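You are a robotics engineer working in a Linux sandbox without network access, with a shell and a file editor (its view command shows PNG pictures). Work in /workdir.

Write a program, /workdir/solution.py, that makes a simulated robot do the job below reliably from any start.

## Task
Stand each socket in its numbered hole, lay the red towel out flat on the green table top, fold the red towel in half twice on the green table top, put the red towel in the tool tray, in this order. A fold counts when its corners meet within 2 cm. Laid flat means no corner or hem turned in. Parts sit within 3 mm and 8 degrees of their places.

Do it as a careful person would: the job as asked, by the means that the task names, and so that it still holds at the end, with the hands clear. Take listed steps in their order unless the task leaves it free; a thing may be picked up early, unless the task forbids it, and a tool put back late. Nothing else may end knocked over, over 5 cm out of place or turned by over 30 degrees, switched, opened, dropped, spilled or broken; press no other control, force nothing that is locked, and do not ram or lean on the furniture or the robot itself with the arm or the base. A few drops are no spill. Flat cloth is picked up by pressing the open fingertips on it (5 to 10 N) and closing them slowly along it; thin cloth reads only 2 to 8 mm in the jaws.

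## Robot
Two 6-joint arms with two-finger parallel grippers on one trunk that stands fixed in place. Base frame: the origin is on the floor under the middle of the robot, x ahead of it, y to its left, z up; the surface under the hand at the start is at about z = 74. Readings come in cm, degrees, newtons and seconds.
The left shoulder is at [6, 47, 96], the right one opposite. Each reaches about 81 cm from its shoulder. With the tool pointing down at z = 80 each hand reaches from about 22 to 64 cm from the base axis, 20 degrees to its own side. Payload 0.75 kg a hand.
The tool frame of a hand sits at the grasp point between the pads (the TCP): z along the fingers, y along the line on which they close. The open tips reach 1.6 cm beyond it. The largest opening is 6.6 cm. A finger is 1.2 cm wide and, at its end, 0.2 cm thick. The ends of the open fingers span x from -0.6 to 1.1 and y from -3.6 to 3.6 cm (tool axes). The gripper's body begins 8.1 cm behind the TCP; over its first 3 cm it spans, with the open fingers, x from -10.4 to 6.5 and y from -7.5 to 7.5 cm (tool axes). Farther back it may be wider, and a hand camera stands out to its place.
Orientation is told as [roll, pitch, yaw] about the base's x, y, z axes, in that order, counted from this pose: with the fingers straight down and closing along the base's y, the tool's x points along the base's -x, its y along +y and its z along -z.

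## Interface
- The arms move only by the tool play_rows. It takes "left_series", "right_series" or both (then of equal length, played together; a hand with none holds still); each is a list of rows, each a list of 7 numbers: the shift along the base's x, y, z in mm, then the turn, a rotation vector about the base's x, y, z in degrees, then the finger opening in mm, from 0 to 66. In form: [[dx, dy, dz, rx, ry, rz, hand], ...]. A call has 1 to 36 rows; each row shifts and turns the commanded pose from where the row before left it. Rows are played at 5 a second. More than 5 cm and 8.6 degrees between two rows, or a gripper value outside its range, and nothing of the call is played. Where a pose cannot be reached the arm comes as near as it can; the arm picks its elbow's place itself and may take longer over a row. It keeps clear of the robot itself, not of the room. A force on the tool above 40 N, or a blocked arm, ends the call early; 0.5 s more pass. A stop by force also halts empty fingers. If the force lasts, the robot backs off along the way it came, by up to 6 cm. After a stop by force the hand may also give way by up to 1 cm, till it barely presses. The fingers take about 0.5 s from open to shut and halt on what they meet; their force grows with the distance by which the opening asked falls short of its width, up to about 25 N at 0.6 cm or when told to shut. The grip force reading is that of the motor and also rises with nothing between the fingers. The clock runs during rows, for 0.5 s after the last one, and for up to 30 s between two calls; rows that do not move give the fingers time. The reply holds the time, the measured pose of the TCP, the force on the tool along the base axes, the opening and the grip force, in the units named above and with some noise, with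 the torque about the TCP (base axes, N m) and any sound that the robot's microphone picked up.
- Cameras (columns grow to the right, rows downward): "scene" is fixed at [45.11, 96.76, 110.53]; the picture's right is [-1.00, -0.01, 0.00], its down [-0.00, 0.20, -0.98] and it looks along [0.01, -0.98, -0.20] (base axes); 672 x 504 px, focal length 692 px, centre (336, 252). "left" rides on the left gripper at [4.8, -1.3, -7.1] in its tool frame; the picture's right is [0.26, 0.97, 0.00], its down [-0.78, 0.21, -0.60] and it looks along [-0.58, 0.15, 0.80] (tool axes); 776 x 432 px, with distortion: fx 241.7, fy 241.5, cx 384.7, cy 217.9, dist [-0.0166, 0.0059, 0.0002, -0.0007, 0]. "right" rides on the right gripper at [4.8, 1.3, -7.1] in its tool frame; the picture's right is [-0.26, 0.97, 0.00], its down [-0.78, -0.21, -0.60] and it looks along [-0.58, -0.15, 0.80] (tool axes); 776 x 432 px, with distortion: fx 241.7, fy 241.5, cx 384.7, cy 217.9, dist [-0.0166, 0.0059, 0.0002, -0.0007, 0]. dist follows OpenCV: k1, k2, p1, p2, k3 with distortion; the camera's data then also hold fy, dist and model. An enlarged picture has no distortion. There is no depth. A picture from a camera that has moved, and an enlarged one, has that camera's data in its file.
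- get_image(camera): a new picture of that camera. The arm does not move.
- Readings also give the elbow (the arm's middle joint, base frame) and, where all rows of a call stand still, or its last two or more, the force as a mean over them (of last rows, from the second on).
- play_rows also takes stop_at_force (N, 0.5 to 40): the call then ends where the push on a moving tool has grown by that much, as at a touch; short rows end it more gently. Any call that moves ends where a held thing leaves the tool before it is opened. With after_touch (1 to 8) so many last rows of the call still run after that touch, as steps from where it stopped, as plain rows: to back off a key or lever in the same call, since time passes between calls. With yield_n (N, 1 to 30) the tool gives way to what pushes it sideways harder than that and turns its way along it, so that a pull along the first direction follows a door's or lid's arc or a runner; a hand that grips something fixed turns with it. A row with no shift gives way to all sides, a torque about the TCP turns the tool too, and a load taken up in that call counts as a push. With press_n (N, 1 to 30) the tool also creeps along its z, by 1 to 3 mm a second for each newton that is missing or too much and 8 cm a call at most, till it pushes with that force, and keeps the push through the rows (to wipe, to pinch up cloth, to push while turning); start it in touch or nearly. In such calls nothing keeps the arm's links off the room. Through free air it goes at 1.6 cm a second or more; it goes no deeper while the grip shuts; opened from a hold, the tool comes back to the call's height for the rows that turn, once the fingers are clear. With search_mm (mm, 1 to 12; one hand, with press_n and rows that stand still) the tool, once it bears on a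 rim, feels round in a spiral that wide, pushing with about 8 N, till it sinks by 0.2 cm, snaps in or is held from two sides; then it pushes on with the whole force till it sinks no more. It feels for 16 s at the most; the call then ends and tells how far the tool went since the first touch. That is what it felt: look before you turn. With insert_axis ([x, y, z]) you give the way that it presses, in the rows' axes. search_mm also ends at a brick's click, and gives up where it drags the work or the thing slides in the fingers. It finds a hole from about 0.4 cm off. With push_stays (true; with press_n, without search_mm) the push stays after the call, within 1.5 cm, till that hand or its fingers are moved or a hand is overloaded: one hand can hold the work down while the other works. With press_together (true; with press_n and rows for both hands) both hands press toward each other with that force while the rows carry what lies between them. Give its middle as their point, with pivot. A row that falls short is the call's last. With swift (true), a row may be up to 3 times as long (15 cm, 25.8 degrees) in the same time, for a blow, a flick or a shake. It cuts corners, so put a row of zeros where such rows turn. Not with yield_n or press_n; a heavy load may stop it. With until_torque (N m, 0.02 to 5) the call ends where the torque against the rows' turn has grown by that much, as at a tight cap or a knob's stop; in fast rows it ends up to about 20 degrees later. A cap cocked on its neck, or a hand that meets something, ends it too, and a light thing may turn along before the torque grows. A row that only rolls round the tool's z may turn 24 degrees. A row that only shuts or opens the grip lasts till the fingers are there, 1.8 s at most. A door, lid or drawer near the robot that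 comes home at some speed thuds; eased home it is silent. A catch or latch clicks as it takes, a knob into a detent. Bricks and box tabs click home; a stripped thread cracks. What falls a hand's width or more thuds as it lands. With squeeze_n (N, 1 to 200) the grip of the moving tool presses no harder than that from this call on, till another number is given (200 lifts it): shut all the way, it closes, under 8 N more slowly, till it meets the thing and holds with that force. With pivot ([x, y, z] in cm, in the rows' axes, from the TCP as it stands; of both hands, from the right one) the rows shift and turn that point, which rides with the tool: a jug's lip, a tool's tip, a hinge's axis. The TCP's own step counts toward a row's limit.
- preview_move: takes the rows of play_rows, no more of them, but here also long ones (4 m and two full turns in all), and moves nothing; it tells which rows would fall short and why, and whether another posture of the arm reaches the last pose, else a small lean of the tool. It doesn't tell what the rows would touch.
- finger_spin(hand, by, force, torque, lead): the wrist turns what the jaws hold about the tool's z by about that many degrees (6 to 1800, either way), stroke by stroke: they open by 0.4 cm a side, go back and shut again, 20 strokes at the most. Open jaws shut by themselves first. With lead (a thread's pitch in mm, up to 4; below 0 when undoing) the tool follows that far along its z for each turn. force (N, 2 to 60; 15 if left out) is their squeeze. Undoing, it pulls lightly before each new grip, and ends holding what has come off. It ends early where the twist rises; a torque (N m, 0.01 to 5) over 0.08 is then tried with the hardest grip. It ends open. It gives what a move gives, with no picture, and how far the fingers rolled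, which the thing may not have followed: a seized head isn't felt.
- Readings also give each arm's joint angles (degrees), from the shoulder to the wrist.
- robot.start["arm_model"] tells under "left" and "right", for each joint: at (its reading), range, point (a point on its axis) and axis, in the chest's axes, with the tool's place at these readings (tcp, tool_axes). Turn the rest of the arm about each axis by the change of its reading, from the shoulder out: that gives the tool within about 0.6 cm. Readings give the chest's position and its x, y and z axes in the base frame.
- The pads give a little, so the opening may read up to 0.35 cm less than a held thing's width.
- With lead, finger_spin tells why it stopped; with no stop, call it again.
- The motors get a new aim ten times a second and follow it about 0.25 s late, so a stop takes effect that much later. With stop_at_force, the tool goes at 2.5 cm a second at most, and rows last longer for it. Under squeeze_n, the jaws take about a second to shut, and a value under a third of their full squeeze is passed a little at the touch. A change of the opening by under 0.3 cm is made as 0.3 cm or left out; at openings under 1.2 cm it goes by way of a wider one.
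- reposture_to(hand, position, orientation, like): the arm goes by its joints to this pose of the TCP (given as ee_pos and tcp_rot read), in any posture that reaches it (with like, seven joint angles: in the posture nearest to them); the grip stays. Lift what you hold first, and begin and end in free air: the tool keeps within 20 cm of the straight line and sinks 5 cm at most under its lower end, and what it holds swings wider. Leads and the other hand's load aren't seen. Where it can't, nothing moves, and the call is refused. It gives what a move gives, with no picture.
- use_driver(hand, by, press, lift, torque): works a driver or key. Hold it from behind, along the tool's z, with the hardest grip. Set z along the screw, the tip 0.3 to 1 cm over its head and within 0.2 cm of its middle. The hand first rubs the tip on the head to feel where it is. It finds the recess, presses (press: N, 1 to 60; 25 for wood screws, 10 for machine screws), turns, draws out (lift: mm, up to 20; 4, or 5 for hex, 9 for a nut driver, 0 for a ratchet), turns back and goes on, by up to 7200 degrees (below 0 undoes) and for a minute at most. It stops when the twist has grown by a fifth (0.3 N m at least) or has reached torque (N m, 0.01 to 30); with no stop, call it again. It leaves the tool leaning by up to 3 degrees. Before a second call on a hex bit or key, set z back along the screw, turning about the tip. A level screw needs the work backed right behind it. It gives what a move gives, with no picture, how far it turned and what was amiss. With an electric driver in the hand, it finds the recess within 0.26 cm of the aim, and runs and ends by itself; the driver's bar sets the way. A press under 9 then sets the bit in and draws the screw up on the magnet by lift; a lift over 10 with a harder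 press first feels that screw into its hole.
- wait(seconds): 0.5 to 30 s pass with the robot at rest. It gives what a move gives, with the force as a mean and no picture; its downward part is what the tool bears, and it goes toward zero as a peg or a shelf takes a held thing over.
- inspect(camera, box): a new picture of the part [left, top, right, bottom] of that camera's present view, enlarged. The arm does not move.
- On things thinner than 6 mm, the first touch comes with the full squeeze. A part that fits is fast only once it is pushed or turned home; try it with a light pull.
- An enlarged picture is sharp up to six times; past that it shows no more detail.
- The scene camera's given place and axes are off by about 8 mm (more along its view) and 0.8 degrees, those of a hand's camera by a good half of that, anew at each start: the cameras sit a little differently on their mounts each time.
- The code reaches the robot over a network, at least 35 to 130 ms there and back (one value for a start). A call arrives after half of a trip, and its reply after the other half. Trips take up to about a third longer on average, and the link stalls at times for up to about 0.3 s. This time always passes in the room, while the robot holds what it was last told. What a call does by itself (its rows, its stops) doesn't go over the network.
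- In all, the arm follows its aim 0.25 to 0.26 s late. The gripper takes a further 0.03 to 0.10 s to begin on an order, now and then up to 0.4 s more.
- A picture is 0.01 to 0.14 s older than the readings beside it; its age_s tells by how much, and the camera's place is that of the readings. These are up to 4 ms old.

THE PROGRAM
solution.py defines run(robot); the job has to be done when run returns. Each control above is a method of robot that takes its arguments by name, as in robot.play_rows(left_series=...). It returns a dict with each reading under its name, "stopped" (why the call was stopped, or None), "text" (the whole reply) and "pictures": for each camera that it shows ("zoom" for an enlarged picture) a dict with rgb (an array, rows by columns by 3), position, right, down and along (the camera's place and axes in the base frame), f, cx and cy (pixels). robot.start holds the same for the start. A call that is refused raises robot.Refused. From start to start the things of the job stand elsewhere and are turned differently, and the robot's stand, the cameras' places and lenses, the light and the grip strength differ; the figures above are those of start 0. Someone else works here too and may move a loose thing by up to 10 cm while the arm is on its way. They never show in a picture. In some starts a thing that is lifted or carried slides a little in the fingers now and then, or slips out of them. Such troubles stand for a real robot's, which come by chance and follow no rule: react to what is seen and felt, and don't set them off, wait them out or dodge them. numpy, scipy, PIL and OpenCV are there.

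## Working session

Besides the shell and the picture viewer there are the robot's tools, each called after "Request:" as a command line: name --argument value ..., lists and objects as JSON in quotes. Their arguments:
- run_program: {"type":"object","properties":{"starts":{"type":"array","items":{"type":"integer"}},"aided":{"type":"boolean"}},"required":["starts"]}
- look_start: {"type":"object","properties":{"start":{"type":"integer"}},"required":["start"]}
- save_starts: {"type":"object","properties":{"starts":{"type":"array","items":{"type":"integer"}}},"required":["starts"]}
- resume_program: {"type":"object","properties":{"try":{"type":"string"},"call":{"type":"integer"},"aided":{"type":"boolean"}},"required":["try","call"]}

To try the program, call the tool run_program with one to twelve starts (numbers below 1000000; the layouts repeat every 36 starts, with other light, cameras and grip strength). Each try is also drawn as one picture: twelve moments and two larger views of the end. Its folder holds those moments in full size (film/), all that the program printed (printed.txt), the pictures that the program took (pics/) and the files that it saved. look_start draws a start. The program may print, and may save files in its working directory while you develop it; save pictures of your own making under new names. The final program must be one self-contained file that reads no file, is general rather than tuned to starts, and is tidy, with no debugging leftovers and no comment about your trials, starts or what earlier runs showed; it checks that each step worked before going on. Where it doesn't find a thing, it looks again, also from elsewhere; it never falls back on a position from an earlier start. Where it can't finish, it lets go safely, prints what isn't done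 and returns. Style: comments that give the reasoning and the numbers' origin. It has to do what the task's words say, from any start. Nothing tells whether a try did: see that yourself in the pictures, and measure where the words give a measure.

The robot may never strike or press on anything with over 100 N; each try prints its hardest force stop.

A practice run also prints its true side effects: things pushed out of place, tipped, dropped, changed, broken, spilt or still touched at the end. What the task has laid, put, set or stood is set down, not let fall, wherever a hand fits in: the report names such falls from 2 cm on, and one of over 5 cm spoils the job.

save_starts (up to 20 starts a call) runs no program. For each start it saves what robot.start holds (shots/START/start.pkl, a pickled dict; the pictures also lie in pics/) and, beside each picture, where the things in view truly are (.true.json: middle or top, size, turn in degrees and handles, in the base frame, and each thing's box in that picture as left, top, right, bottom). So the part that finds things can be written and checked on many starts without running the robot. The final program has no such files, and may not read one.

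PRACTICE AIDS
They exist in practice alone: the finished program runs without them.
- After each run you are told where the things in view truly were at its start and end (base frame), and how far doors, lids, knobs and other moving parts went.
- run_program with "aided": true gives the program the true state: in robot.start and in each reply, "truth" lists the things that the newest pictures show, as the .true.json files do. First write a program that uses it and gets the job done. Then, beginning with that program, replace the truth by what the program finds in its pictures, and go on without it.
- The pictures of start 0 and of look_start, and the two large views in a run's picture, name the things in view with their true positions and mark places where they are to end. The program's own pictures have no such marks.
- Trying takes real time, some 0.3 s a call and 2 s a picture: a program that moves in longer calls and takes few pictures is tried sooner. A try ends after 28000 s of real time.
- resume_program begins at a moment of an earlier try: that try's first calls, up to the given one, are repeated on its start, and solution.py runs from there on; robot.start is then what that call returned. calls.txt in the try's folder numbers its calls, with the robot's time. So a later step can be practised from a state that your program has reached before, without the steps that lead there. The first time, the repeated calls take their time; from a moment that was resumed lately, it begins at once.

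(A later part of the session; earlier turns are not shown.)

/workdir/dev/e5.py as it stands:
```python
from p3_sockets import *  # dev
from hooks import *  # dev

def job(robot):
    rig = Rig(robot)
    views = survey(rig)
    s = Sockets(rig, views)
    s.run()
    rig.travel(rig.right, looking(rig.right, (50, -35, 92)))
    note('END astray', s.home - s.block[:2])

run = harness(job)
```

Request:
run_program --starts '[0,4,17,29,3,16,7,22]' --aided true

```text
start 0: the program ran to its end; ended at 322 s after 199 calls; force stops 0; side effects: none; picture: runs/013_start0/film.png
truly, at the start (base frame, cm): socket block middle [77.5, -44.6, 75.3], turned 77.0 degrees; thirteen millimetre socket middle [54.6, -42.2, 76.3], turned -2.0 degrees; seventeen millimetre socket middle [38.7, -52.1, 76.3], turned -2.0 degrees; nineteen millimetre socket middle [46.9, -46.9, 76.3], turned -2.0 degrees; twenty-two millimetre socket middle [54.2, -52.6, 76.3], turned -2.0 degrees; twenty-seven millimetre socket middle [39.6, -41.6, 76.3], turned -2.0 degrees; red towel middle [54.6, -22.7, 75.8], its own corners [[49.1, -19.0, 74.1], [43.8, -29.2, 75.4], [61.3, -28.1, 74.1], [65.0, -9.6, 74.1]], 32% lying open; green table top top [65.0, 7.7, 74.0], turned 90.0 degrees; tray top [47.4, -46.9, 74.4], turned -2.0 degrees; tool tray middle [47.4, -46.9, 75.1], turned -2.0 degrees
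truly, at the end (base frame, cm): socket block middle [77.5, -44.6, 75.3], turned 77.0 degrees; thirteen millimetre socket middle [54.6, -42.2, 76.3], turned -2.0 degrees; seventeen millimetre socket middle [38.7, -52.1, 76.3], turned -2.0 degrees; nineteen millimetre socket middle [46.9, -46.9, 76.3], turned -2.0 degrees; twenty-two millimetre socket middle [54.2, -52.6, 76.3], turned -2.0 degrees; twenty-seven millimetre socket middle [39.6, -41.6, 76.3], turned -2.0 degrees; red towel middle [41.2, 4.2, 74.4], its own corners [[43.4, -2.9, 74.1], [41.8, -19.7, 74.3], [61.0, 12.6, 74.1], [37.0, 28.2, 74.1]], 77% lying open; green table top top [65.0, 7.7, 74.0], turned 90.0 degrees; tray top [47.4, -46.9, 74.4], turned -2.0 degrees
calls 199 t 321.9 wall 743

start 4: the program ran to its end; ended at 367 s after 198 calls; force stops 0; side effects: none; picture: runs/013_start4/film.png
truly, at the start (base frame, cm): socket block middle [73.0, -40.4, 75.3], turned -86.0 degrees; thirteen millimetre socket middle [44.8, -53.2, 76.3], turned -89.0 degrees; seventeen millimetre socket middle [34.0, -37.9, 76.3], turned -89.0 degrees; nineteen millimetre socket middle [39.6, -45.8, 76.3], turned -89.0 degrees; twenty-two millimetre socket middle [34.3, -53.4, 76.3], turned -89.0 degrees; twenty-seven millimetre socket middle [44.5, -38.2, 76.3], turned -89.0 degrees; red towel middle [50.0, -18.5, 75.8], its own corners [[46.1, -19.2, 74.1], [46.7, -30.9, 77.6], [51.9, -28.3, 74.7], [57.9, -5.7, 74.1]], 28% lying open; green table top top [60.0, 7.7, 74.0], turned 90.0 degrees; tray top [39.6, -46.3, 74.4], turned -89.0 degrees; tool tray middle [39.6, -46.3, 75.1], turned -89.0 degrees
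truly, at the end (base frame, cm): socket block middle [73.0, -40.4, 75.3], turned -86.0 degrees; thirteen millimetre socket middle [44.8, -53.2, 76.3], turned -89.0 degrees; seventeen millimetre socket middle [34.0, -37.9, 76.3], turned -89.0 degrees; nineteen millimetre socket middle [39.6, -45.8, 76.3], turned -89.0 degrees; twenty-two millimetre socket middle [34.3, -53.4, 76.3], turned -89.0 degrees; twenty-seven millimetre socket middle [44.5, -38.2, 76.3], turned -89.0 degrees; red towel middle [35.4, 3.7, 74.6], its own corners [[37.3, -14.0, 74.8], [50.3, -4.3, 74.1], [29.6, 24.9, 74.1], [37.2, 10.8, 74.3]], 50% lying open; green table top top [60.0, 7.7, 74.0], turned 90.0 degrees; tray top [39.6, -46.3, 74.4], turned -89.0 degrees
calls 198 t 366.5 wall 850

start 17: the program ran to its end; ended at 295 s after 186 calls; force stops 0; side effects: none; picture: runs/013_start17/film.png
truly, at the start (base frame, cm): socket block middle [77.7, -43.9, 75.3], turned 27.0 degrees; thirteen millimetre socket middle [45.5, -55.3, 76.3], turned -90.0 degrees; seventeen millimetre socket middle [35.0, -39.8, 76.3], turned -90.0 degrees; nineteen millimetre socket middle [40.5, -47.8, 76.3], turned -90.0 degrees; twenty-two millimetre socket middle [35.0, -55.3, 76.3], turned -90.0 degrees; twenty-seven millimetre socket middle [45.5, -40.3, 76.3], turned -90.0 degrees; red towel middle [50.3, -14.3, 75.7], its own corners [[45.7, -14.0, 74.1], [46.1, -26.3, 77.6], [56.5, -22.7, 74.1], [57.2, -2.6, 74.1]], 29% lying open; green table top top [60.0, 7.7, 74.0], turned 90.0 degrees; tray top [40.5, -48.3, 74.4], turned -90.0 degrees; tool tray middle [40.5, -48.3, 75.1], turned -90.0 degrees
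truly, at the end (base frame, cm): socket block middle [77.7, -43.9, 75.3], turned 27.0 degrees; thirteen millimetre socket middle [45.5, -55.3, 76.3], turned -90.0 degrees; seventeen millimetre socket middle [35.0, -39.8, 76.3], turned -90.0 degrees; nineteen millimetre socket middle [40.5, -47.8, 76.3], turned -90.0 degrees; twenty-two millimetre socket middle [35.0, -55.3, 76.3], turned -90.0 degrees; twenty-seven millimetre socket middle [45.5, -40.3, 76.3], turned -90.0 degrees; red towel middle [45.7, 4.4, 74.2], its own corners [[58.1, -16.4, 74.3], [29.7, -12.2, 76.1], [34.4, 25.6, 74.1], [52.2, 18.2, 74.2]], 92% lying open; green table top top [60.0, 7.7, 74.0], turned 90.0 degrees; tray top [40.5, -48.3, 74.4], turned -90.0 degrees
calls 186 t 294.5 wall 687

start 29: the program ran to its end; ended at 337 s after 192 calls; force stops 0; side effects: none; picture: runs/013_start29/film.png
truly, at the start (base frame, cm): socket block middle [62.9, -51.2, 75.3], turned 99.0 degrees; thirteen millimetre socket middle [45.1, -54.2, 76.3], turned -90.0 degrees; seventeen millimetre socket middle [34.7, -38.6, 76.3], turned -90.0 degrees; nineteen millimetre socket middle [40.1, -46.7, 76.3], turned -90.0 degrees; twenty-two millimetre socket middle [34.6, -54.1, 76.3], turned -90.0 degrees; twenty-seven millimetre socket middle [45.2, -39.2, 76.3], turned -90.0 degrees; red towel middle [46.8, -17.8, 75.7], its own corners [[43.7, -14.5, 74.1], [35.4, -24.3, 77.6], [47.2, -32.4, 74.1], [61.9, -10.4, 74.1]], 36% lying open; green table top top [60.0, 7.7, 74.0], turned 90.0 degrees; tray top [40.1, -47.2, 74.4], turned -90.0 degrees; tool tray middle [40.1, -47.2, 75.1], turned -90.0 degrees
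truly, at the end (base frame, cm): socket block middle [62.9, -51.2, 75.3], turned 99.0 degrees; thirteen millimetre socket middle [45.1, -54.2, 76.3], turned -90.0 degrees; seventeen millimetre socket middle [34.7, -38.6, 76.3], turned -90.0 degrees; nineteen millimetre socket middle [40.1, -46.7, 76.3], turned -90.0 degrees; twenty-two millimetre socket middle [34.6, -54.1, 76.3], turned -90.0 degrees; twenty-seven millimetre socket middle [45.2, -39.2, 76.3], turned -90.0 degrees; red towel middle [43.0, 3.2, 74.1], its own corners [[56.6, -17.2, 74.1], [28.8, -15.0, 75.6], [29.3, 22.7, 75.3], [57.3, 21.5, 75.3]], 99% lying open; green table top top [60.0, 7.7, 74.0], turned 90.0 degrees; tray top [40.1, -47.2, 74.4], turned -90.0 degrees
calls 192 t 336.8 wall 769

start 3: the program ran to its end; ended at 379 s after 202 calls; force stops 0; side effects: none; picture: runs/013_start3/film.png
truly, at the start (base frame, cm): socket block middle [72.7, -42.4, 75.3], turned 158.0 degrees; thirteen millimetre socket middle [44.3, -54.1, 76.3], turned -91.0 degrees; seventeen millimetre socket middle [34.1, -38.4, 76.3], turned -91.0 degrees; nineteen millimetre socket middle [39.5, -46.5, 76.3], turned -91.0 degrees; twenty-two millimetre socket middle [33.8, -53.9, 76.3], turned -91.0 degrees; twenty-seven millimetre socket middle [44.6, -39.1, 76.3], turned -91.0 degrees; red towel middle [46.3, -16.9, 75.9], its own corners [[43.7, -12.4, 74.1], [35.2, -22.7, 77.5], [46.1, -32.2, 74.1], [60.1, -9.3, 74.1]], 34% lying open; green table top top [60.0, 7.7, 74.0], turned 90.0 degrees; tray top [39.5, -47.0, 74.4], turned -91.0 degrees; tool tray middle [39.5, -47.0, 75.1], turned -91.0 degrees
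truly, at the end (base frame, cm): socket block middle [72.7, -42.4, 75.3], turned 158.0 degrees; thirteen millimetre socket middle [44.3, -54.1, 76.3], turned -91.0 degrees; seventeen millimetre socket middle [34.1, -38.4, 76.3], turned -91.0 degrees; nineteen millimetre socket middle [39.5, -46.5, 76.3], turned -91.0 degrees; twenty-two millimetre socket middle [33.8, -53.9, 76.3], turned -91.0 degrees; twenty-seven millimetre socket middle [44.6, -39.1, 76.3], turned -91.0 degrees; red towel middle [42.6, 6.2, 74.2], its own corners [[29.4, -14.0, 74.1], [55.1, -10.2, 76.3], [56.5, 24.4, 74.1], [28.0, 23.5, 75.0]], 96% lying open; green table top top [60.0, 7.7, 74.0], turned 90.0 degrees; tray top [39.5, -47.0, 74.4], turned -91.0 degrees
calls 202 t 378.3 wall 878

start 16: the program ran to its end; ended at 396 s after 227 calls; force stops 0; side effects: none; picture: runs/013_start16/film.png
truly, at the start (base frame, cm): socket block middle [75.0, -50.1, 75.3], turned -178.0 degrees; thirteen millimetre socket middle [43.1, -55.2, 76.3], turned -91.0 degrees; seventeen millimetre socket middle [32.8, -39.6, 76.3], turned -91.0 degrees; nineteen millimetre socket middle [38.2, -47.6, 76.3], turned -91.0 degrees; twenty-two millimetre socket middle [32.6, -55.1, 76.3], turned -91.0 degrees; twenty-seven millimetre socket middle [43.3, -40.2, 76.3], turned -91.0 degrees; red towel middle [51.2, -15.2, 75.7], its own corners [[46.8, -16.0, 74.1], [44.7, -26.1, 77.6], [50.4, -23.3, 74.1], [60.2, -6.3, 74.1]], 28% lying open; green table top top [60.0, 7.7, 74.0], turned 90.0 degrees; tray top [38.2, -48.1, 74.4], turned -91.0 degrees; tool tray middle [38.2, -48.1, 75.1], turned -91.0 degrees
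truly, at the end (base frame, cm): socket block middle [75.0, -50.1, 75.3], turned -178.0 degrees; thirteen millimetre socket middle [43.1, -55.2, 76.3], turned -91.0 degrees; seventeen millimetre socket middle [32.8, -39.6, 76.3], turned -91.0 degrees; nineteen millimetre socket middle [38.2, -47.6, 76.3], turned -91.0 degrees; twenty-two millimetre socket middle [32.6, -55.1, 76.3], turned -91.0 degrees; twenty-seven millimetre socket middle [43.3, -40.2, 76.3], turned -91.0 degrees; red towel middle [35.6, 3.5, 74.7], its own corners [[43.4, -6.6, 74.1], [29.0, -18.5, 74.1], [50.4, 6.7, 74.1], [30.4, 27.4, 75.6]], 53% lying open; green table top top [60.0, 7.7, 74.0], turned 90.0 degrees; tray top [38.2, -48.1, 74.4], turned -91.0 degrees
calls 227 t 395.6 wall 1011

start 7: the program ran to its end; ended at 316 s after 187 calls; force stops 0; side effects: none; picture: runs/013_start7/film.png
truly, at the start (base frame, cm): socket block middle [70.8, -50.0, 75.3], turned -9.0 degrees; thirteen millimetre socket middle [44.4, -54.2, 76.3], turned -88.0 degrees; seventeen millimetre socket middle [33.4, -39.0, 76.3], turned -88.0 degrees; nineteen millimetre socket middle [39.1, -46.8, 76.3], turned -88.0 degrees; twenty-two millimetre socket middle [33.9, -54.5, 76.3], turned -88.0 degrees; twenty-seven millimetre socket middle [43.9, -39.2, 76.3], turned -88.0 degrees; red towel middle [52.0, -18.2, 75.7], its own corners [[48.9, -14.5, 74.1], [42.7, -25.5, 77.6], [48.4, -27.0, 74.1], [63.8, -10.9, 74.1]], 28% lying open; green table top top [60.0, 7.7, 74.0], turned 90.0 degrees; tray top [39.2, -47.3, 74.4], turned -88.0 degrees; tool tray middle [39.2, -47.3, 75.1], turned -88.0 degrees
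truly, at the end (base frame, cm): socket block middle [70.8, -50.0, 75.3], turned -9.0 degrees; thirteen millimetre socket middle [44.4, -54.2, 76.3], turned -88.0 degrees; seventeen millimetre socket middle [33.4, -39.0, 76.3], turned -88.0 degrees; nineteen millimetre socket middle [39.1, -46.8, 76.3], turned -88.0 degrees; twenty-two millimetre socket middle [33.9, -54.5, 76.3], turned -88.0 degrees; twenty-seven millimetre socket middle [43.9, -39.2, 76.3], turned -88.0 degrees; red towel middle [45.3, 7.4, 74.1], its own corners [[60.6, -11.5, 74.1], [31.9, -12.4, 74.1], [30.5, 25.3, 75.9], [58.2, 26.6, 74.1]], 99% lying open; green table top top [60.0, 7.7, 74.0], turned 90.0 degrees; tray top [39.2, -47.3, 74.4], turned -88.0 degrees
calls 187 t 315.7 wall 714

start 22: the program ran to its end; ended at 324 s after 190 calls; force stops 0; side effects: none; picture: runs/013_start22/film.png
truly, at the start (base frame, cm): socket block middle [69.5, -37.4, 75.3], turned -101.0 degrees; thirteen millimetre socket middle [44.6, -53.4, 76.3], turned -90.0 degrees; seventeen millimetre socket middle [34.0, -37.9, 76.3], turned -90.0 degrees; nineteen millimetre socket middle [39.5, -45.9, 76.3], turned -90.0 degrees; twenty-two millimetre socket middle [34.1, -53.4, 76.3], turned -90.0 degrees; twenty-seven millimetre socket middle [44.5, -38.4, 76.3], turned -90.0 degrees; red towel middle [48.2, -17.2, 75.4], its own corners [[43.4, -15.9, 74.1], [41.5, -27.4, 77.6], [46.7, -28.0, 74.1], [63.3, -7.4, 74.1]], 34% lying open; green table top top [60.0, 7.7, 74.0], turned 90.0 degrees; tray top [39.5, -46.4, 74.4], turned -90.0 degrees; tool tray middle [39.5, -46.4, 75.1], turned -90.0 degrees
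truly, at the end (base frame, cm): socket block middle [69.5, -37.4, 75.3], turned -101.0 degrees; thirteen millimetre socket middle [44.6, -53.4, 76.3], turned -90.0 degrees; seventeen millimetre socket middle [34.0, -37.9, 76.3], turned -90.0 degrees; nineteen millimetre socket middle [39.5, -45.9, 76.3], turned -90.0 degrees; twenty-two millimetre socket middle [34.1, -53.4, 76.3], turned -90.0 degrees; twenty-seven millimetre socket middle [44.5, -38.4, 76.3], turned -90.0 degrees; red towel middle [40.9, 4.9, 74.4], its own corners [[53.4, 24.7, 74.1], [32.0, 19.6, 74.2], [39.8, -12.2, 75.8], [49.8, -10.3, 74.1]], 73% lying open; green table top top [60.0, 7.7, 74.0], turned 90.0 degrees; tray top [39.5, -46.4, 74.4], turned -90.0 degrees
calls 190 t 323.4 wall 774
```

```bash
cd /workdir/dev; ls; wc -l p*.py e5.py e8.py e9.py hooks.py; cat p1_core.py
```

```text
ba.py
ba2.py
ba_10.pkl
ba_23.pkl
build.sh
devlib.py
e1.py
e2.py
e3.py
e4.py
e5.py
e6.py
e7.py
e8.py
e9.py
err_10.pkl
err_23.pkl
fit.py
hooks.py
kin.py
lag.py
mont.py
p1_core.py
p2_vision.py
p3_sockets.py
p4_towel.py
t_cal.py
t_cal2.py
t_col.py
t_cov.py
t_creep.py
t_err.py
t_fk.py
t_geo.py
t_ins.py
t_lag.py
t_lag2.py
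t_lag3.py
t_lag4.py
t_lay.py
t_lay2.py
t_mask.py
t_out.py
t_plan.py
t_show.py
t_sock.py
t_v1.py
x0.py
  535 p1_core.py
  301 p2_vision.py
  444 p3_sockets.py
  260 p4_towel.py
   12 e5.py
  174 e8.py
   57 e9.py
   43 hooks.py
 1826 total
"""Sockets into their block; then the towel: laid flat, folded twice and put in the tray.

Lengths are in cm in the base frame and angles in radians, unless a name says otherwise.
"""
import itertools

import cv2
import numpy as np
from scipy import ndimage, optimize
from scipy.spatial.transform import Rotation

TABLE = 74.0                  # height of the table top (robot description)
UP = np.array([0.0, 0.0, 1.0])
DEG = np.pi / 180
FULL_OPEN = 6.6               # largest opening of the jaws
TIP = 1.6                     # the fingertips reach this far beyond the TCP


class Trouble(Exception):
    """A step cannot be done; the message says which."""


# ---------------------------------------------------------------------------- geometry

def turn(vector):
    """Rotation matrix of a rotation vector."""
    return cv2.Rodrigues(np.asarray(vector, float))[0]


def turn_of(matrix):
    """Rotation vector of a rotation matrix."""
    return Rotation.from_matrix(matrix).as_rotvec()


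def about_y(angle):
    c, s = np.cos(angle), np.sin(angle)
    return np.array([[c, 0, s], [0, 1, 0], [-s, 0, c]])


def about_z(angle):
    c, s = np.cos(angle), np.sin(angle)
    return np.array([[c, -s, 0], [s, c, 0], [0, 0, 1]])


def hand_axes(heading, tilt=0.0):
    """Tool axes with level jaws, the fingers leaning from straight down by tilt toward heading."""
    return about_z(heading) @ about_y(np.pi - tilt)


def wrap(angle):
    return (angle + np.pi) % (2 * np.pi) - np.pi


def norm(vector):
    return np.linalg.norm(vector, axis=-1)


def unit(vector):
    return vector / np.maximum(norm(vector), 1e-9)[..., None]


def direction(angle):
    return np.array([np.cos(angle), np.sin(angle)])


def bearing(vector):
    return np.arctan2(vector[1], vector[0])


def left_of(vector):
    return np.array([-vector[1], vector[0]])


def at_height(points, z):
    """Points of the plan view (x, y), given the height z."""
    points = np.asarray(points, float)[..., :2]
    return np.concatenate([points, np.full(points.shape[:-1] + (1,), z)], -1)


def between(a, b, share):
    """The pose that lies this share of the way from pose a to pose b; a pose is (place, axes)."""
    return a[0] + share * (b[0] - a[0]), turn(share * turn_of(b[1] @ a[1].T)) @ a[1]


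# ---------------------------------------------------------------------------- arms

# Link lengths and the crank in the upper arm, from the joint points of arm_model.
UPPER_ARM, FOREARM, HAND, CRANK = 30.585, 30.0, 19.97, 11.23 * DEG
MOVING_JOINTS = [0, 1, 3, 4, 5, 6]      # the third of the seven joints that are read is a dummy
# Half the dead band of each joint: a joint that turns back stands still until its aim has moved
# by twice this. Measured by stepping the tool to and fro and comparing aim and reading.
DEAD_BAND = np.array([0.12, 0.5, 0.45, 0.05, 0.12, 0.05]) * DEG
# To lift the arm, the shoulder needs this much more for each cm that the hand is out.
LIFT_BAND = np.array([0, 0.03, 0, 0, 0, 0]) * DEG
# Corners of the hand in the tool's axes, from the robot description: the bases of the fingers,
# the bracket on its back, the camera, and the wrist.
HAND_CORNERS = np.array([[x, side * y, z] for side in (-1, 1) for x, y, z in (
    (-1.5, 7.0, -8.1), (1.5, 7.0, -8.1), (-1.5, 7.0, -11.1), (1.5, 7.0, -11.1), (-10.4, 2.5, -8.1),
    (-10.4, 2.5, -13.0), (6.5, 3.5, -7.0), (6.5, 3.5, -11.1), (4.0, 4.0, -22.0), (-4.0, 4.0, -22.0))])
# The same parts as balls of 4 cm radius, for keeping the two hands apart.
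HAND_BALLS = np.array([[0, 0, -1], [0, 3.5, -9.5], [0, -3.5, -9.5], [-7, 0, -10.5], [3, 0, -9], [0, 0, -15], [0, 0, -20]])


class Arm:
    """Kinematics of one arm. Its joint readings are off by constant angles, and its camera sits
    a little off its given place; calibrate() finds both, and all poses here are true ones."""

    def __init__(self, name, start):
        model = start["arm_model"][name]
        self.name = name
        self.side = 1 if name == "left" else -1
        self.shoulder = np.array(model["point"][1]) + start["chest position"]
        self.range = np.array(model["range"])[MOVING_JOINTS] * DEG
        # The left arm counts its three rolling joints the other way round.
        self.signs = np.array([-self.side, 1, 1, -self.side, 1, -self.side])
        self.read = np.array(model["at"])[MOVING_JOINTS] * DEG * self.signs
        place, axes = self.forward(self.read)
        picture = start["pictures"][name]
        self.given_mount = (axes.T @ (picture["position"] - place), axes.T @ picture_axes(picture))
        self.balance = colour_balance(picture["rgb"])
        self.errors = np.zeros(12)      # joint offsets, then shift and turn of the camera
        self.lead = np.zeros(6)         # how far each joint's aim is ahead of the joint
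        self.asked = FULL_OPEN
        self.opening = start[name + "_opening"]
        self.force = np.zeros(3)

    def forward(self, q):
        upper, fore = q[1] + CRANK, q[1] + q[2]
        out = UPPER_ARM * np.sin(upper) + FOREARM * np.sin(fore)
        up = UPPER_ARM * np.cos(upper) + FOREARM * np.cos(fore)
        axes = about_z(q[0]) @ about_y(fore) @ about_z(q[3]) @ about_y(q[4]) @ about_z(q[5])
        wrist = self.shoulder + [out * np.cos(q[0]), out * np.sin(q[0]), up]
        return wrist + HAND * axes[:, 2], axes

    def inverse(self, pose, near=None):
        """Joint angles with the elbow up; a pose out of reach gives a straight elbow."""
        place, axes = pose
        wrist = place - HAND * axes[:, 2] - self.shoulder
        span = norm(wrist)
        bend = np.arccos(np.clip((span ** 2 - UPPER_ARM ** 2 - FOREARM ** 2)
                                 / (2 * UPPER_ARM * FOREARM), -1, 1))
        upper = (np.arctan2(np.hypot(wrist[0], wrist[1]), wrist[2])
                 - np.arctan2(FOREARM * np.sin(bend), UPPER_ARM + FOREARM * np.cos(bend)))
        waist = bearing(wrist)
        m = (about_z(waist) @ about_y(upper + bend)).T @ axes
        q = np.array([waist, upper - CRANK, bend + CRANK, np.arctan2(m[1, 2], m[0, 2]),
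                      np.arccos(np.clip(m[2, 2], -1, 1)), np.arctan2(m[2, 1], -m[2, 0])])
        if near is None:
            return q
        # The wrist has a second, flipped posture; an arm under way stays in the nearer one.
        flipped = q * [1, 1, 1, 1, -1, 1] + [0, 0, 0, np.pi, 0, np.pi]
        return near + min(wrap(q - near), wrap(flipped - near), key=norm)

    def margin(self, pose):
        """The angle by which the joints stay inside their useful ranges at this pose. The elbow
        keeps 14 degrees off straight and the wrist 15, as small steps need large turns there."""
        q = self.inverse(pose) - self.errors[:6]
        low, high = self.range.T.copy()
        low[2], low[4] = CRANK + 14 * DEG, 15 * DEG
        low[3], high[3] = -100 * DEG, 100 * DEG
        return min((q - low).min(), (high - q).min()) - 2 * DEG

    def pose(self):
        return self.forward(self.read + self.errors[:6])

    def tip(self):
        place, axes = self.pose()
        return place + TIP * axes[:, 2]

    def camera(self, read, errors=None):
        errors = self.errors if errors is None else errors
        place, axes = self.forward(read + errors[:6])
        shift, mount = self.given_mount
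        return place + axes @ (shift + errors[6:9]), axes @ turn(errors[9:]) @ mount

    def radial(self, point):
        """The heading from the shoulder to a point."""
        return bearing(np.asarray(point)[:2] - self.shoulder[:2])

    def within_band(self, lead, joints):
        out = norm(self.forward(joints)[0][:2] - self.shoulder[:2])
        return np.clip(lead, -DEAD_BAND - LIFT_BAND * out, DEAD_BAND)

    def take(self, reply, aim=None):
        """Note a reply's readings. aim: the last row's joint angles and their lead."""
        name = self.name
        axes = Rotation.from_euler("xyz", reply[name + "_tcp_rot"], degrees=True).as_matrix()
        coarse = np.array(reply[name + "_joint angles"])[MOVING_JOINTS] * DEG * self.signs
        fine = self.inverse((np.array(reply[name + "_ee_pos"]), axes @ hand_axes(0)), coarse)
        # The pose is read more finely than the joints, but fixes them badly near a singularity.
        read = fine if np.abs(fine - coarse).max() < 0.4 * DEG else coarse
        joints, lead = aim or (self.read, self.lead)
        # A joint that has followed its aim is at the edge of its band, wherever it came to rest.
        followed = (read - self.read) * np.sign(lead) > 0.15 * DEG
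        lead = np.where(followed & (np.abs(lead) >= DEAD_BAND), lead, joints + lead - read)
        if "commanded pose is now the measured one" in (reply.get("stopped") or ""):
            lead = np.zeros(6)
        self.lead, self.read = self.within_band(lead, read), read
        self.opening = reply[name + "_opening"]
        self.force = np.array(reply[name + "_wrist_force"])

    def rows(self, poses):
        """Rows that lead through these poses, each joint's aim led across its dead band."""
        path = [self.read]
        for pose in poses:
            path.append(self.inverse(pose, path[-1] + self.errors[:6]) - self.errors[:6])
        # A joint is worth leading across its band only where it has a tenth of a degree to go.
        moving = np.ptp(path, axis=0) > 0.1 * DEG
        lead, rows = self.lead, []
        before = self.forward(self.read + lead)
        for joints, goal in zip(path, path[1:]):
            lead = self.within_band(lead + 20 * moving * (goal - joints), goal)
            after = self.forward(goal + lead)
            rows.append((np.r_[10 * (after[0] - before[0]), turn_of(after[1] @ before[1].T) / DEG], (goal, lead)))
            before = after
        return rows

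    def steered(self, point, target, axes):
        """The pose near axes that takes a point of the hand (in the tool's axes) to target with
        the elbow still. In a short way down the elbow hardly turns, so its dead band would show in
        full as a side step; the wrist, with half the band and half the lever, stands in for it."""
        joints = self.read + self.errors[:6]

        def pose(steps):
            return self.forward(joints + np.insert(steps, 2, 0))

        def misfit(steps):
            place, turned = pose(steps)
            return np.r_[(place + turned @ point - target) / 0.01, turn_of(turned @ axes.T) / DEG]

        return pose(optimize.least_squares(misfit, np.zeros(5)).x)

    def dipped(self, depth):
        """The pose that lies depth lower by a turn of the shoulder alone."""
        out = norm(self.pose()[0][:2] - self.shoulder[:2])
        return self.forward(self.read + self.errors[:6] + [0, depth / out, 0, 0, 0, 0])


class Rig:
    """The robot: moves, grips and pictures, all in true poses."""

    def __init__(self, robot):
        self.robot = robot
        self.left, self.right = Arm("left", robot.start), Arm("right", robot.start)
        self.arms = (self.left, self.right)
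        self.wall = -np.inf             # y of the wall at the table's right end, once it is seen
        self.front = None               # x of the table's near edge, likewise

    def wall_gap(self, pose):
        return (pose[0] + HAND_CORNERS @ pose[1].T)[:, 1].min() - self.wall

    def fits(self, arm, *poses):
        """How freely an arm takes these poses: its least margin, where a cm beyond the first to
        the wall counts like 5 degrees in a joint. Below zero it cannot take them."""
        return min(min(arm.margin(pose), (self.wall_gap(pose) - 1) * 5 * DEG) for pose in poses)

    @staticmethod
    def hand_gap(left, right):
        a, b = (place + HAND_BALLS @ axes.T for place, axes in (left, right))
        return norm(a[:, None] - b).min() - 8

    def way(self, start, goal, height):
        """Waypoints that rise to height, cross over, keeping off the wall, and come down."""
        ends = [(at_height(place, max(place[2], height)), axes) for place, axes in (start, goal)]
        across = [between(*ends, share) for share in np.linspace(0, 1, 7)]
        across[1:-1] = [(place + [0, max(0, 1.5 - self.wall_gap((place, axes))), 0], axes) for place, axes in across[1:-1]]
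        return across + [goal]

    def travel(self, arm, goal, height=84.0, **options):
        return self.go(arm, *self.way(arm.pose(), goal, height), **options)

    def play(self, rows, openings, **options):
        """Play rows ({arm: [(step, aim), ...]}) with an opening for each; True if none stopped."""
        count = len(next(iter(rows.values())))
        for first in range(0, count, 36):
            part = slice(first, first + 36)
            series = {arm.name + "_series": [[*map(float, step), 10 * float(opening)] for
                                             (step, _), opening in zip(rows[arm][part], openings[arm][part])]
                      for arm in rows}
            reply = self.robot.play_rows(**series, **options)
            for arm in self.arms:
                arm.take(reply, rows[arm][part][-1][1] if arm in rows else None)
            for arm in rows:
                arm.asked = openings[arm][part][-1]
            if reply["stopped"] or any("out of reach" in key for key in reply):
                return False
        return True

    def move(self, paths, speed=16.0, openings=None, rest=0, **options):
        """Move arms together along their waypoints ({arm: [pose, ...]}, equally many), at up to
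        speed (cm/s), easing in and out; then stand for rest rows."""
        paths = {arm: [arm.pose()] + list(path) for arm, path in paths.items()}
        # Legs are timed by the slower hand; 30 degrees a second stays inside a row's limit.
        legs = np.max([[max(norm(b[0] - a[0]) / speed, norm(turn_of(b[1] @ a[1].T)) / (30 * DEG))
                        for a, b in zip(path, path[1:])] for path in paths.values()], axis=0)
        marks = np.r_[0, np.cumsum(legs + 1e-6)]
        count = int(np.ceil(marks[-1] * 5))
        pace = np.ones(1) if count <= 1 else np.r_[0.5, np.ones(count - 1), 0.35]
        where = np.interp(np.cumsum(pace) / pace.sum() * marks[-1], marks, np.arange(len(marks)))
        where = np.r_[where, np.full(rest, where[-1])]
        legs = np.minimum(where.astype(int), len(marks) - 2)
        rows = {arm: arm.rows([between(path[i], path[i + 1], w - i) for i, w in zip(legs, where)])
                for arm, path in paths.items()}
        rows = within_row_limits(rows)
        count = len(next(iter(rows.values())))
        openings = {arm: [(openings or {}).get(arm, arm.asked)] * count for arm in paths}
        return self.play(rows, openings, **options)

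    def go(self, arm, *path, opening=None, **options):
        return self.move({arm: path}, openings=None if opening is None else {arm: opening}, **options)

    def settle(self, goals, within=0.15, tries=3):
        """Correct what friction left of the last move, until each TCP is at its goal."""
        for _ in range(tries):
            off = {arm: [goal] for arm, goal in goals.items() if norm(arm.pose()[0] - goal[0]) > within}
            if not off:
                return True
            self.move(off, speed=5)
        return all(norm(arm.pose()[0] - goal[0]) <= 2 * within for arm, goal in goals.items())

    def jaws(self, openings, **options):
        """Stand still and take the jaws through these openings ({arm: [cm, ...]})."""
        rows = {arm: [(np.zeros(6), None)] * len(steps) for arm, steps in openings.items()}
        return self.play(rows, openings, **options)

    def look(self, arm):
        return View(self.robot.get_image(camera=arm.name)["pictures"][arm.name], arm)


def within_row_limits(rows):
    """Split the rows that would pass the limit of 5 cm and 8.6 degrees."""
    split = {arm: [] for arm in rows}
    for group in zip(*rows.values()):
        parts = 1 + int(max(max(norm(step[:3]) / 49, norm(step[3:]) / 8.5) for step, _ in group))
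        for arm, (step, aim) in zip(rows, group):
            split[arm] += [(step / parts, aim)] * parts
    return split


# ---------------------------------------------------------------------------- pictures

def picture_axes(picture):
    u, _, vt = np.linalg.svd(np.array([picture["right"], picture["down"], picture["along"]]).T)
    return u @ vt


def hsv(rgb):
    """Hue in degrees (-180 to 180, red at 0), saturation and brightness (0 to 1)."""
    smooth = cv2.GaussianBlur(rgb.astype(np.float32) / 255, (0, 0), 0.7)
    hue, saturation, value = cv2.split(cv2.cvtColor(smooth, cv2.COLOR_RGB2HSV))
    return np.where(hue > 180, hue - 360, hue), saturation, value


def colour_balance(rgb):
    """Gains that undo a camera's colour cast, by giving the table top one fixed green."""
    hue, saturation, value = hsv(rgb)
    table = (hue > 75) & (saturation > 0.2) & (value > 0.15)
    if table.mean() < 0.01:
        return np.ones(3)
    return np.array([0.70, 1.0, 0.76]) / np.median(rgb[table] / rgb[table][:, 1:2], axis=0)


class Plan:
    """A grid over the table, onto which pictures are redrawn as if seen from straight above.
    Rows run along x and columns along y."""

    def __init__(self, low, high, cell):
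        self.low, self.cell = np.array(low, float), cell
        self.points = np.stack(np.meshgrid(np.arange(low[0], high[0], cell),
                                           np.arange(low[1], high[1], cell), indexing="ij"), -1)

    @classmethod
    def around(cls, centre, radius, cell):
        return cls(np.asarray(centre)[:2] - radius, np.asarray(centre)[:2] + radius, cell)

    def place(self, row_column):
        return self.low + self.cell * np.asarray(row_column, float)

    def sample(self, image, points):
        index = (np.asarray(points)[..., :2] - self.low) / self.cell
        return ndimage.map_coordinates(image.astype(np.float32), np.moveaxis(index, -1, 0), order=1)


class View:
    """A hand camera's picture. It keeps the joint readings, so its pose follows the calibration."""

    def __init__(self, picture, arm):
        self.arm, self.rgb, self.opening = arm, picture["rgb"], arm.opening
        self.focal = np.array([picture["f"], picture.get("fy", picture["f"])])
        self.centre = np.array([picture["cx"], picture["cy"]])
        self.dist = np.array(picture.get("dist", np.zeros(5)), float)
        self.read = arm.read

    def pose(self):
        return self.arm.camera(self.read)

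    def pixels(self, points):
        """Where points appear; those behind the camera are put far outside the picture."""
        place, axes = self.pose()
        local = (points - place) @ axes
        depth = np.maximum(local[..., 2], 1e-3)
        x, y = local[..., 0] / depth, local[..., 1] / depth
        r2 = np.minimum(x * x + y * y, 6)
        k1, k2, p1, p2, k3 = self.dist
        gain = 1 + r2 * (k1 + r2 * (k2 + r2 * k3))
        bent = np.stack([x * gain + 2 * p1 * x * y + p2 * (r2 + 2 * x * x),
                         y * gain + 2 * p2 * x * y + p1 * (r2 + 2 * y * y)], -1)
        return np.where(local[..., 2:] > 0.5, bent * self.focal + self.centre, -1e4)

    def sights(self, pixels):
        """Lines of sight through pixels, in the camera's axes, with depth 1."""
        matrix = np.array([[self.focal[0], 0, self.centre[0]], [0, self.focal[1], self.centre[1]], [0, 0, 1]])
        flat = cv2.undistortPoints(np.array(pixels, float).reshape(-1, 1, 2), matrix, self.dist)
        return at_height(flat.reshape(-1, 2), 1.0)

    def from_above(self, plan, z, image=None):
        """The picture (or an image of its size) redrawn on the level z."""
        pixels = self.pixels(at_height(plan.points, z)).astype(np.float32)
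        return cv2.remap(self.rgb if image is None else image, pixels, None, cv2.INTER_LINEAR)

    def sees(self, plan, z, slant):
        """Which points of a plan lie no farther out than slant times the camera's height over z."""
        camera = self.pose()[0]
        return norm(plan.points - camera[:2]) < slant * (camera[2] - z)

    def colours(self):
        return hsv(self.rgb * self.arm.balance)

    def green(self):
        hue, saturation, value = self.colours()
        return ((hue > 75) | (hue < -175)) & (saturation > 0.16) & (value > 0.07)

    def red(self):
        hue, saturation, value = self.colours()
        return (hue > -25) & (hue < 17) & (saturation > 0.35) & (value > 0.06)


def disc(radius):
    size = 2 * int(round(radius)) + 1
    return cv2.getStructuringElement(cv2.MORPH_ELLIPSE, (size, size))


# ---------------------------------------------------------------------------- calibration

def table_marks(view):
    """Stains of the table top in a view: their places, lines of sight and SIFT descriptors."""
    camera = view.pose()[0]
    # Beyond 2.4 times the camera's height (25 degrees above the table) the stains smear.
    reach = min(2.4 * (camera[2] - TABLE), 50)
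    plan = Plan.around(camera, reach, 0.15)
    green = view.from_above(plan, TABLE, view.green().astype(np.uint8))
    green = cv2.morphologyEx(green, cv2.MORPH_CLOSE, disc(3)) & (norm(plan.points - camera[:2]) < reach)
    green = cv2.erode(green, disc(4))
    weight = green.astype(np.float32)
    light = np.log(view.from_above(plan, TABLE)[..., 1].astype(np.float32) + 5)
    # Taking out the local mean takes out shadows and the exposure.
    light -= cv2.blur(light * weight, (35, 35)) / (cv2.blur(weight, (35, 35)) + 1e-3)
    image = np.clip(128 + 400 * light * weight, 0, 255).astype(np.uint8)
    keys, descriptors = cv2.SIFT_create(1200, contrastThreshold=0.02).detectAndCompute(image, green)
    if len(keys) < 12:
        return None
    places = plan.place([key.pt[::-1] for key in keys])
    return places, view.sights(view.pixels(at_height(places, TABLE))), descriptors


def shared_marks(a, b):
    """Lines of sight of up to 60 stains that two views both show."""
    pairs = np.array([(m.queryIdx, m.trainIdx) for m, n in cv2.BFMatcher().knnMatch(a[2], b[2], k=2)
                      if m.distance < 0.8 * n.distance]).reshape(-1, 2)
    # 6 degrees of error in both views part a stain's two places by less than 14 cm.
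    pairs = pairs[norm(a[0][pairs[:, 0]] - b[0][pairs[:, 1]]) < 14]
    if len(pairs) < 12:
        return None
    _, good = cv2.findHomography(a[0][pairs[:, 0]], b[0][pairs[:, 1]], cv2.RANSAC, 0.25)
    if good is None or good.sum() < 12:
        return None
    pairs = pairs[good.ravel() > 0]
    pairs = pairs[np.linspace(0, len(pairs) - 1, min(60, len(pairs))).astype(int)]
    return a[1][pairs[:, 0]], b[1][pairs[:, 1]]


class Calibration:
    """Finds both arms' errors: with the right ones, every stain of the table top lies at one and
    the same place in all pictures that show it."""

    # Expected sizes of the errors, from the robot description: joints, camera shift, camera turn.
    SPREAD = np.tile([3 * DEG] * 6 + [0.6] * 3 + [0.5 * DEG] * 3, 2)

    def __init__(self, rig):
        self.arms, self.views, self.marks, self.links = rig.arms, [], [], []
        self.doubt = np.diag(self.SPREAD ** 2)

    def add(self, view):
        marks = table_marks(view)
        if marks is None:
            return
        for other, known in enumerate(self.marks):
            shared = shared_marks(marks, known)
            if shared is not None:
                self.links.append((len(self.views), other, *shared))
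        self.views.append(view)
        self.marks.append(marks)

    def misfit(self, errors):
        """In pixels, how far each stain seen in one view falls from where the other view has it."""
        own = dict(zip(self.arms, errors.reshape(2, 12)))
        poses = [view.arm.camera(view.read, own[view.arm]) for view in self.views]
        misses = []
        for i, j, a, b in self.links:
            for (p, axes), (q, other_axes), here, there in ((poses[i], poses[j], a, b), (poses[j], poses[i], b, a)):
                rays = here @ axes.T
                local = (p + rays * (TABLE - p[2]) / rays[:, 2:] - q) @ other_axes
                misses.append(local[:, :2] / local[:, 2:] - there[:, :2])
        return np.concatenate(misses) * self.views[0].focal[0]

    def solve(self):
        """Gauss-Newton steps that trust large misses less and less; gives the median miss."""
        if not self.links:
            return np.inf
        errors = np.concatenate([arm.errors for arm in self.arms])
        for _ in range(10):
            miss = self.misfit(errors)
            scale = max(1.0, 2 * np.median(norm(miss)))
            weight = np.repeat(1 / (1 + (norm(miss) / scale) ** 2), 2)
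            slopes = np.array([(self.misfit(errors + step) - miss).ravel() / 1e-3
                               for step in np.diag(1e-3 * self.SPREAD)])
            normal = (slopes * weight) @ slopes.T + np.eye(24)
            step = np.linalg.solve(normal, slopes @ (weight * miss.ravel()) + errors / self.SPREAD)
            errors = errors - step * self.SPREAD
            if np.abs(step).max() < 0.01:
                break
        for arm, own in zip(self.arms, errors.reshape(2, 12)):
            arm.errors = own
        self.doubt = np.linalg.inv(normal) * np.outer(self.SPREAD, self.SPREAD)
        return np.median(norm(self.misfit(errors)))
```

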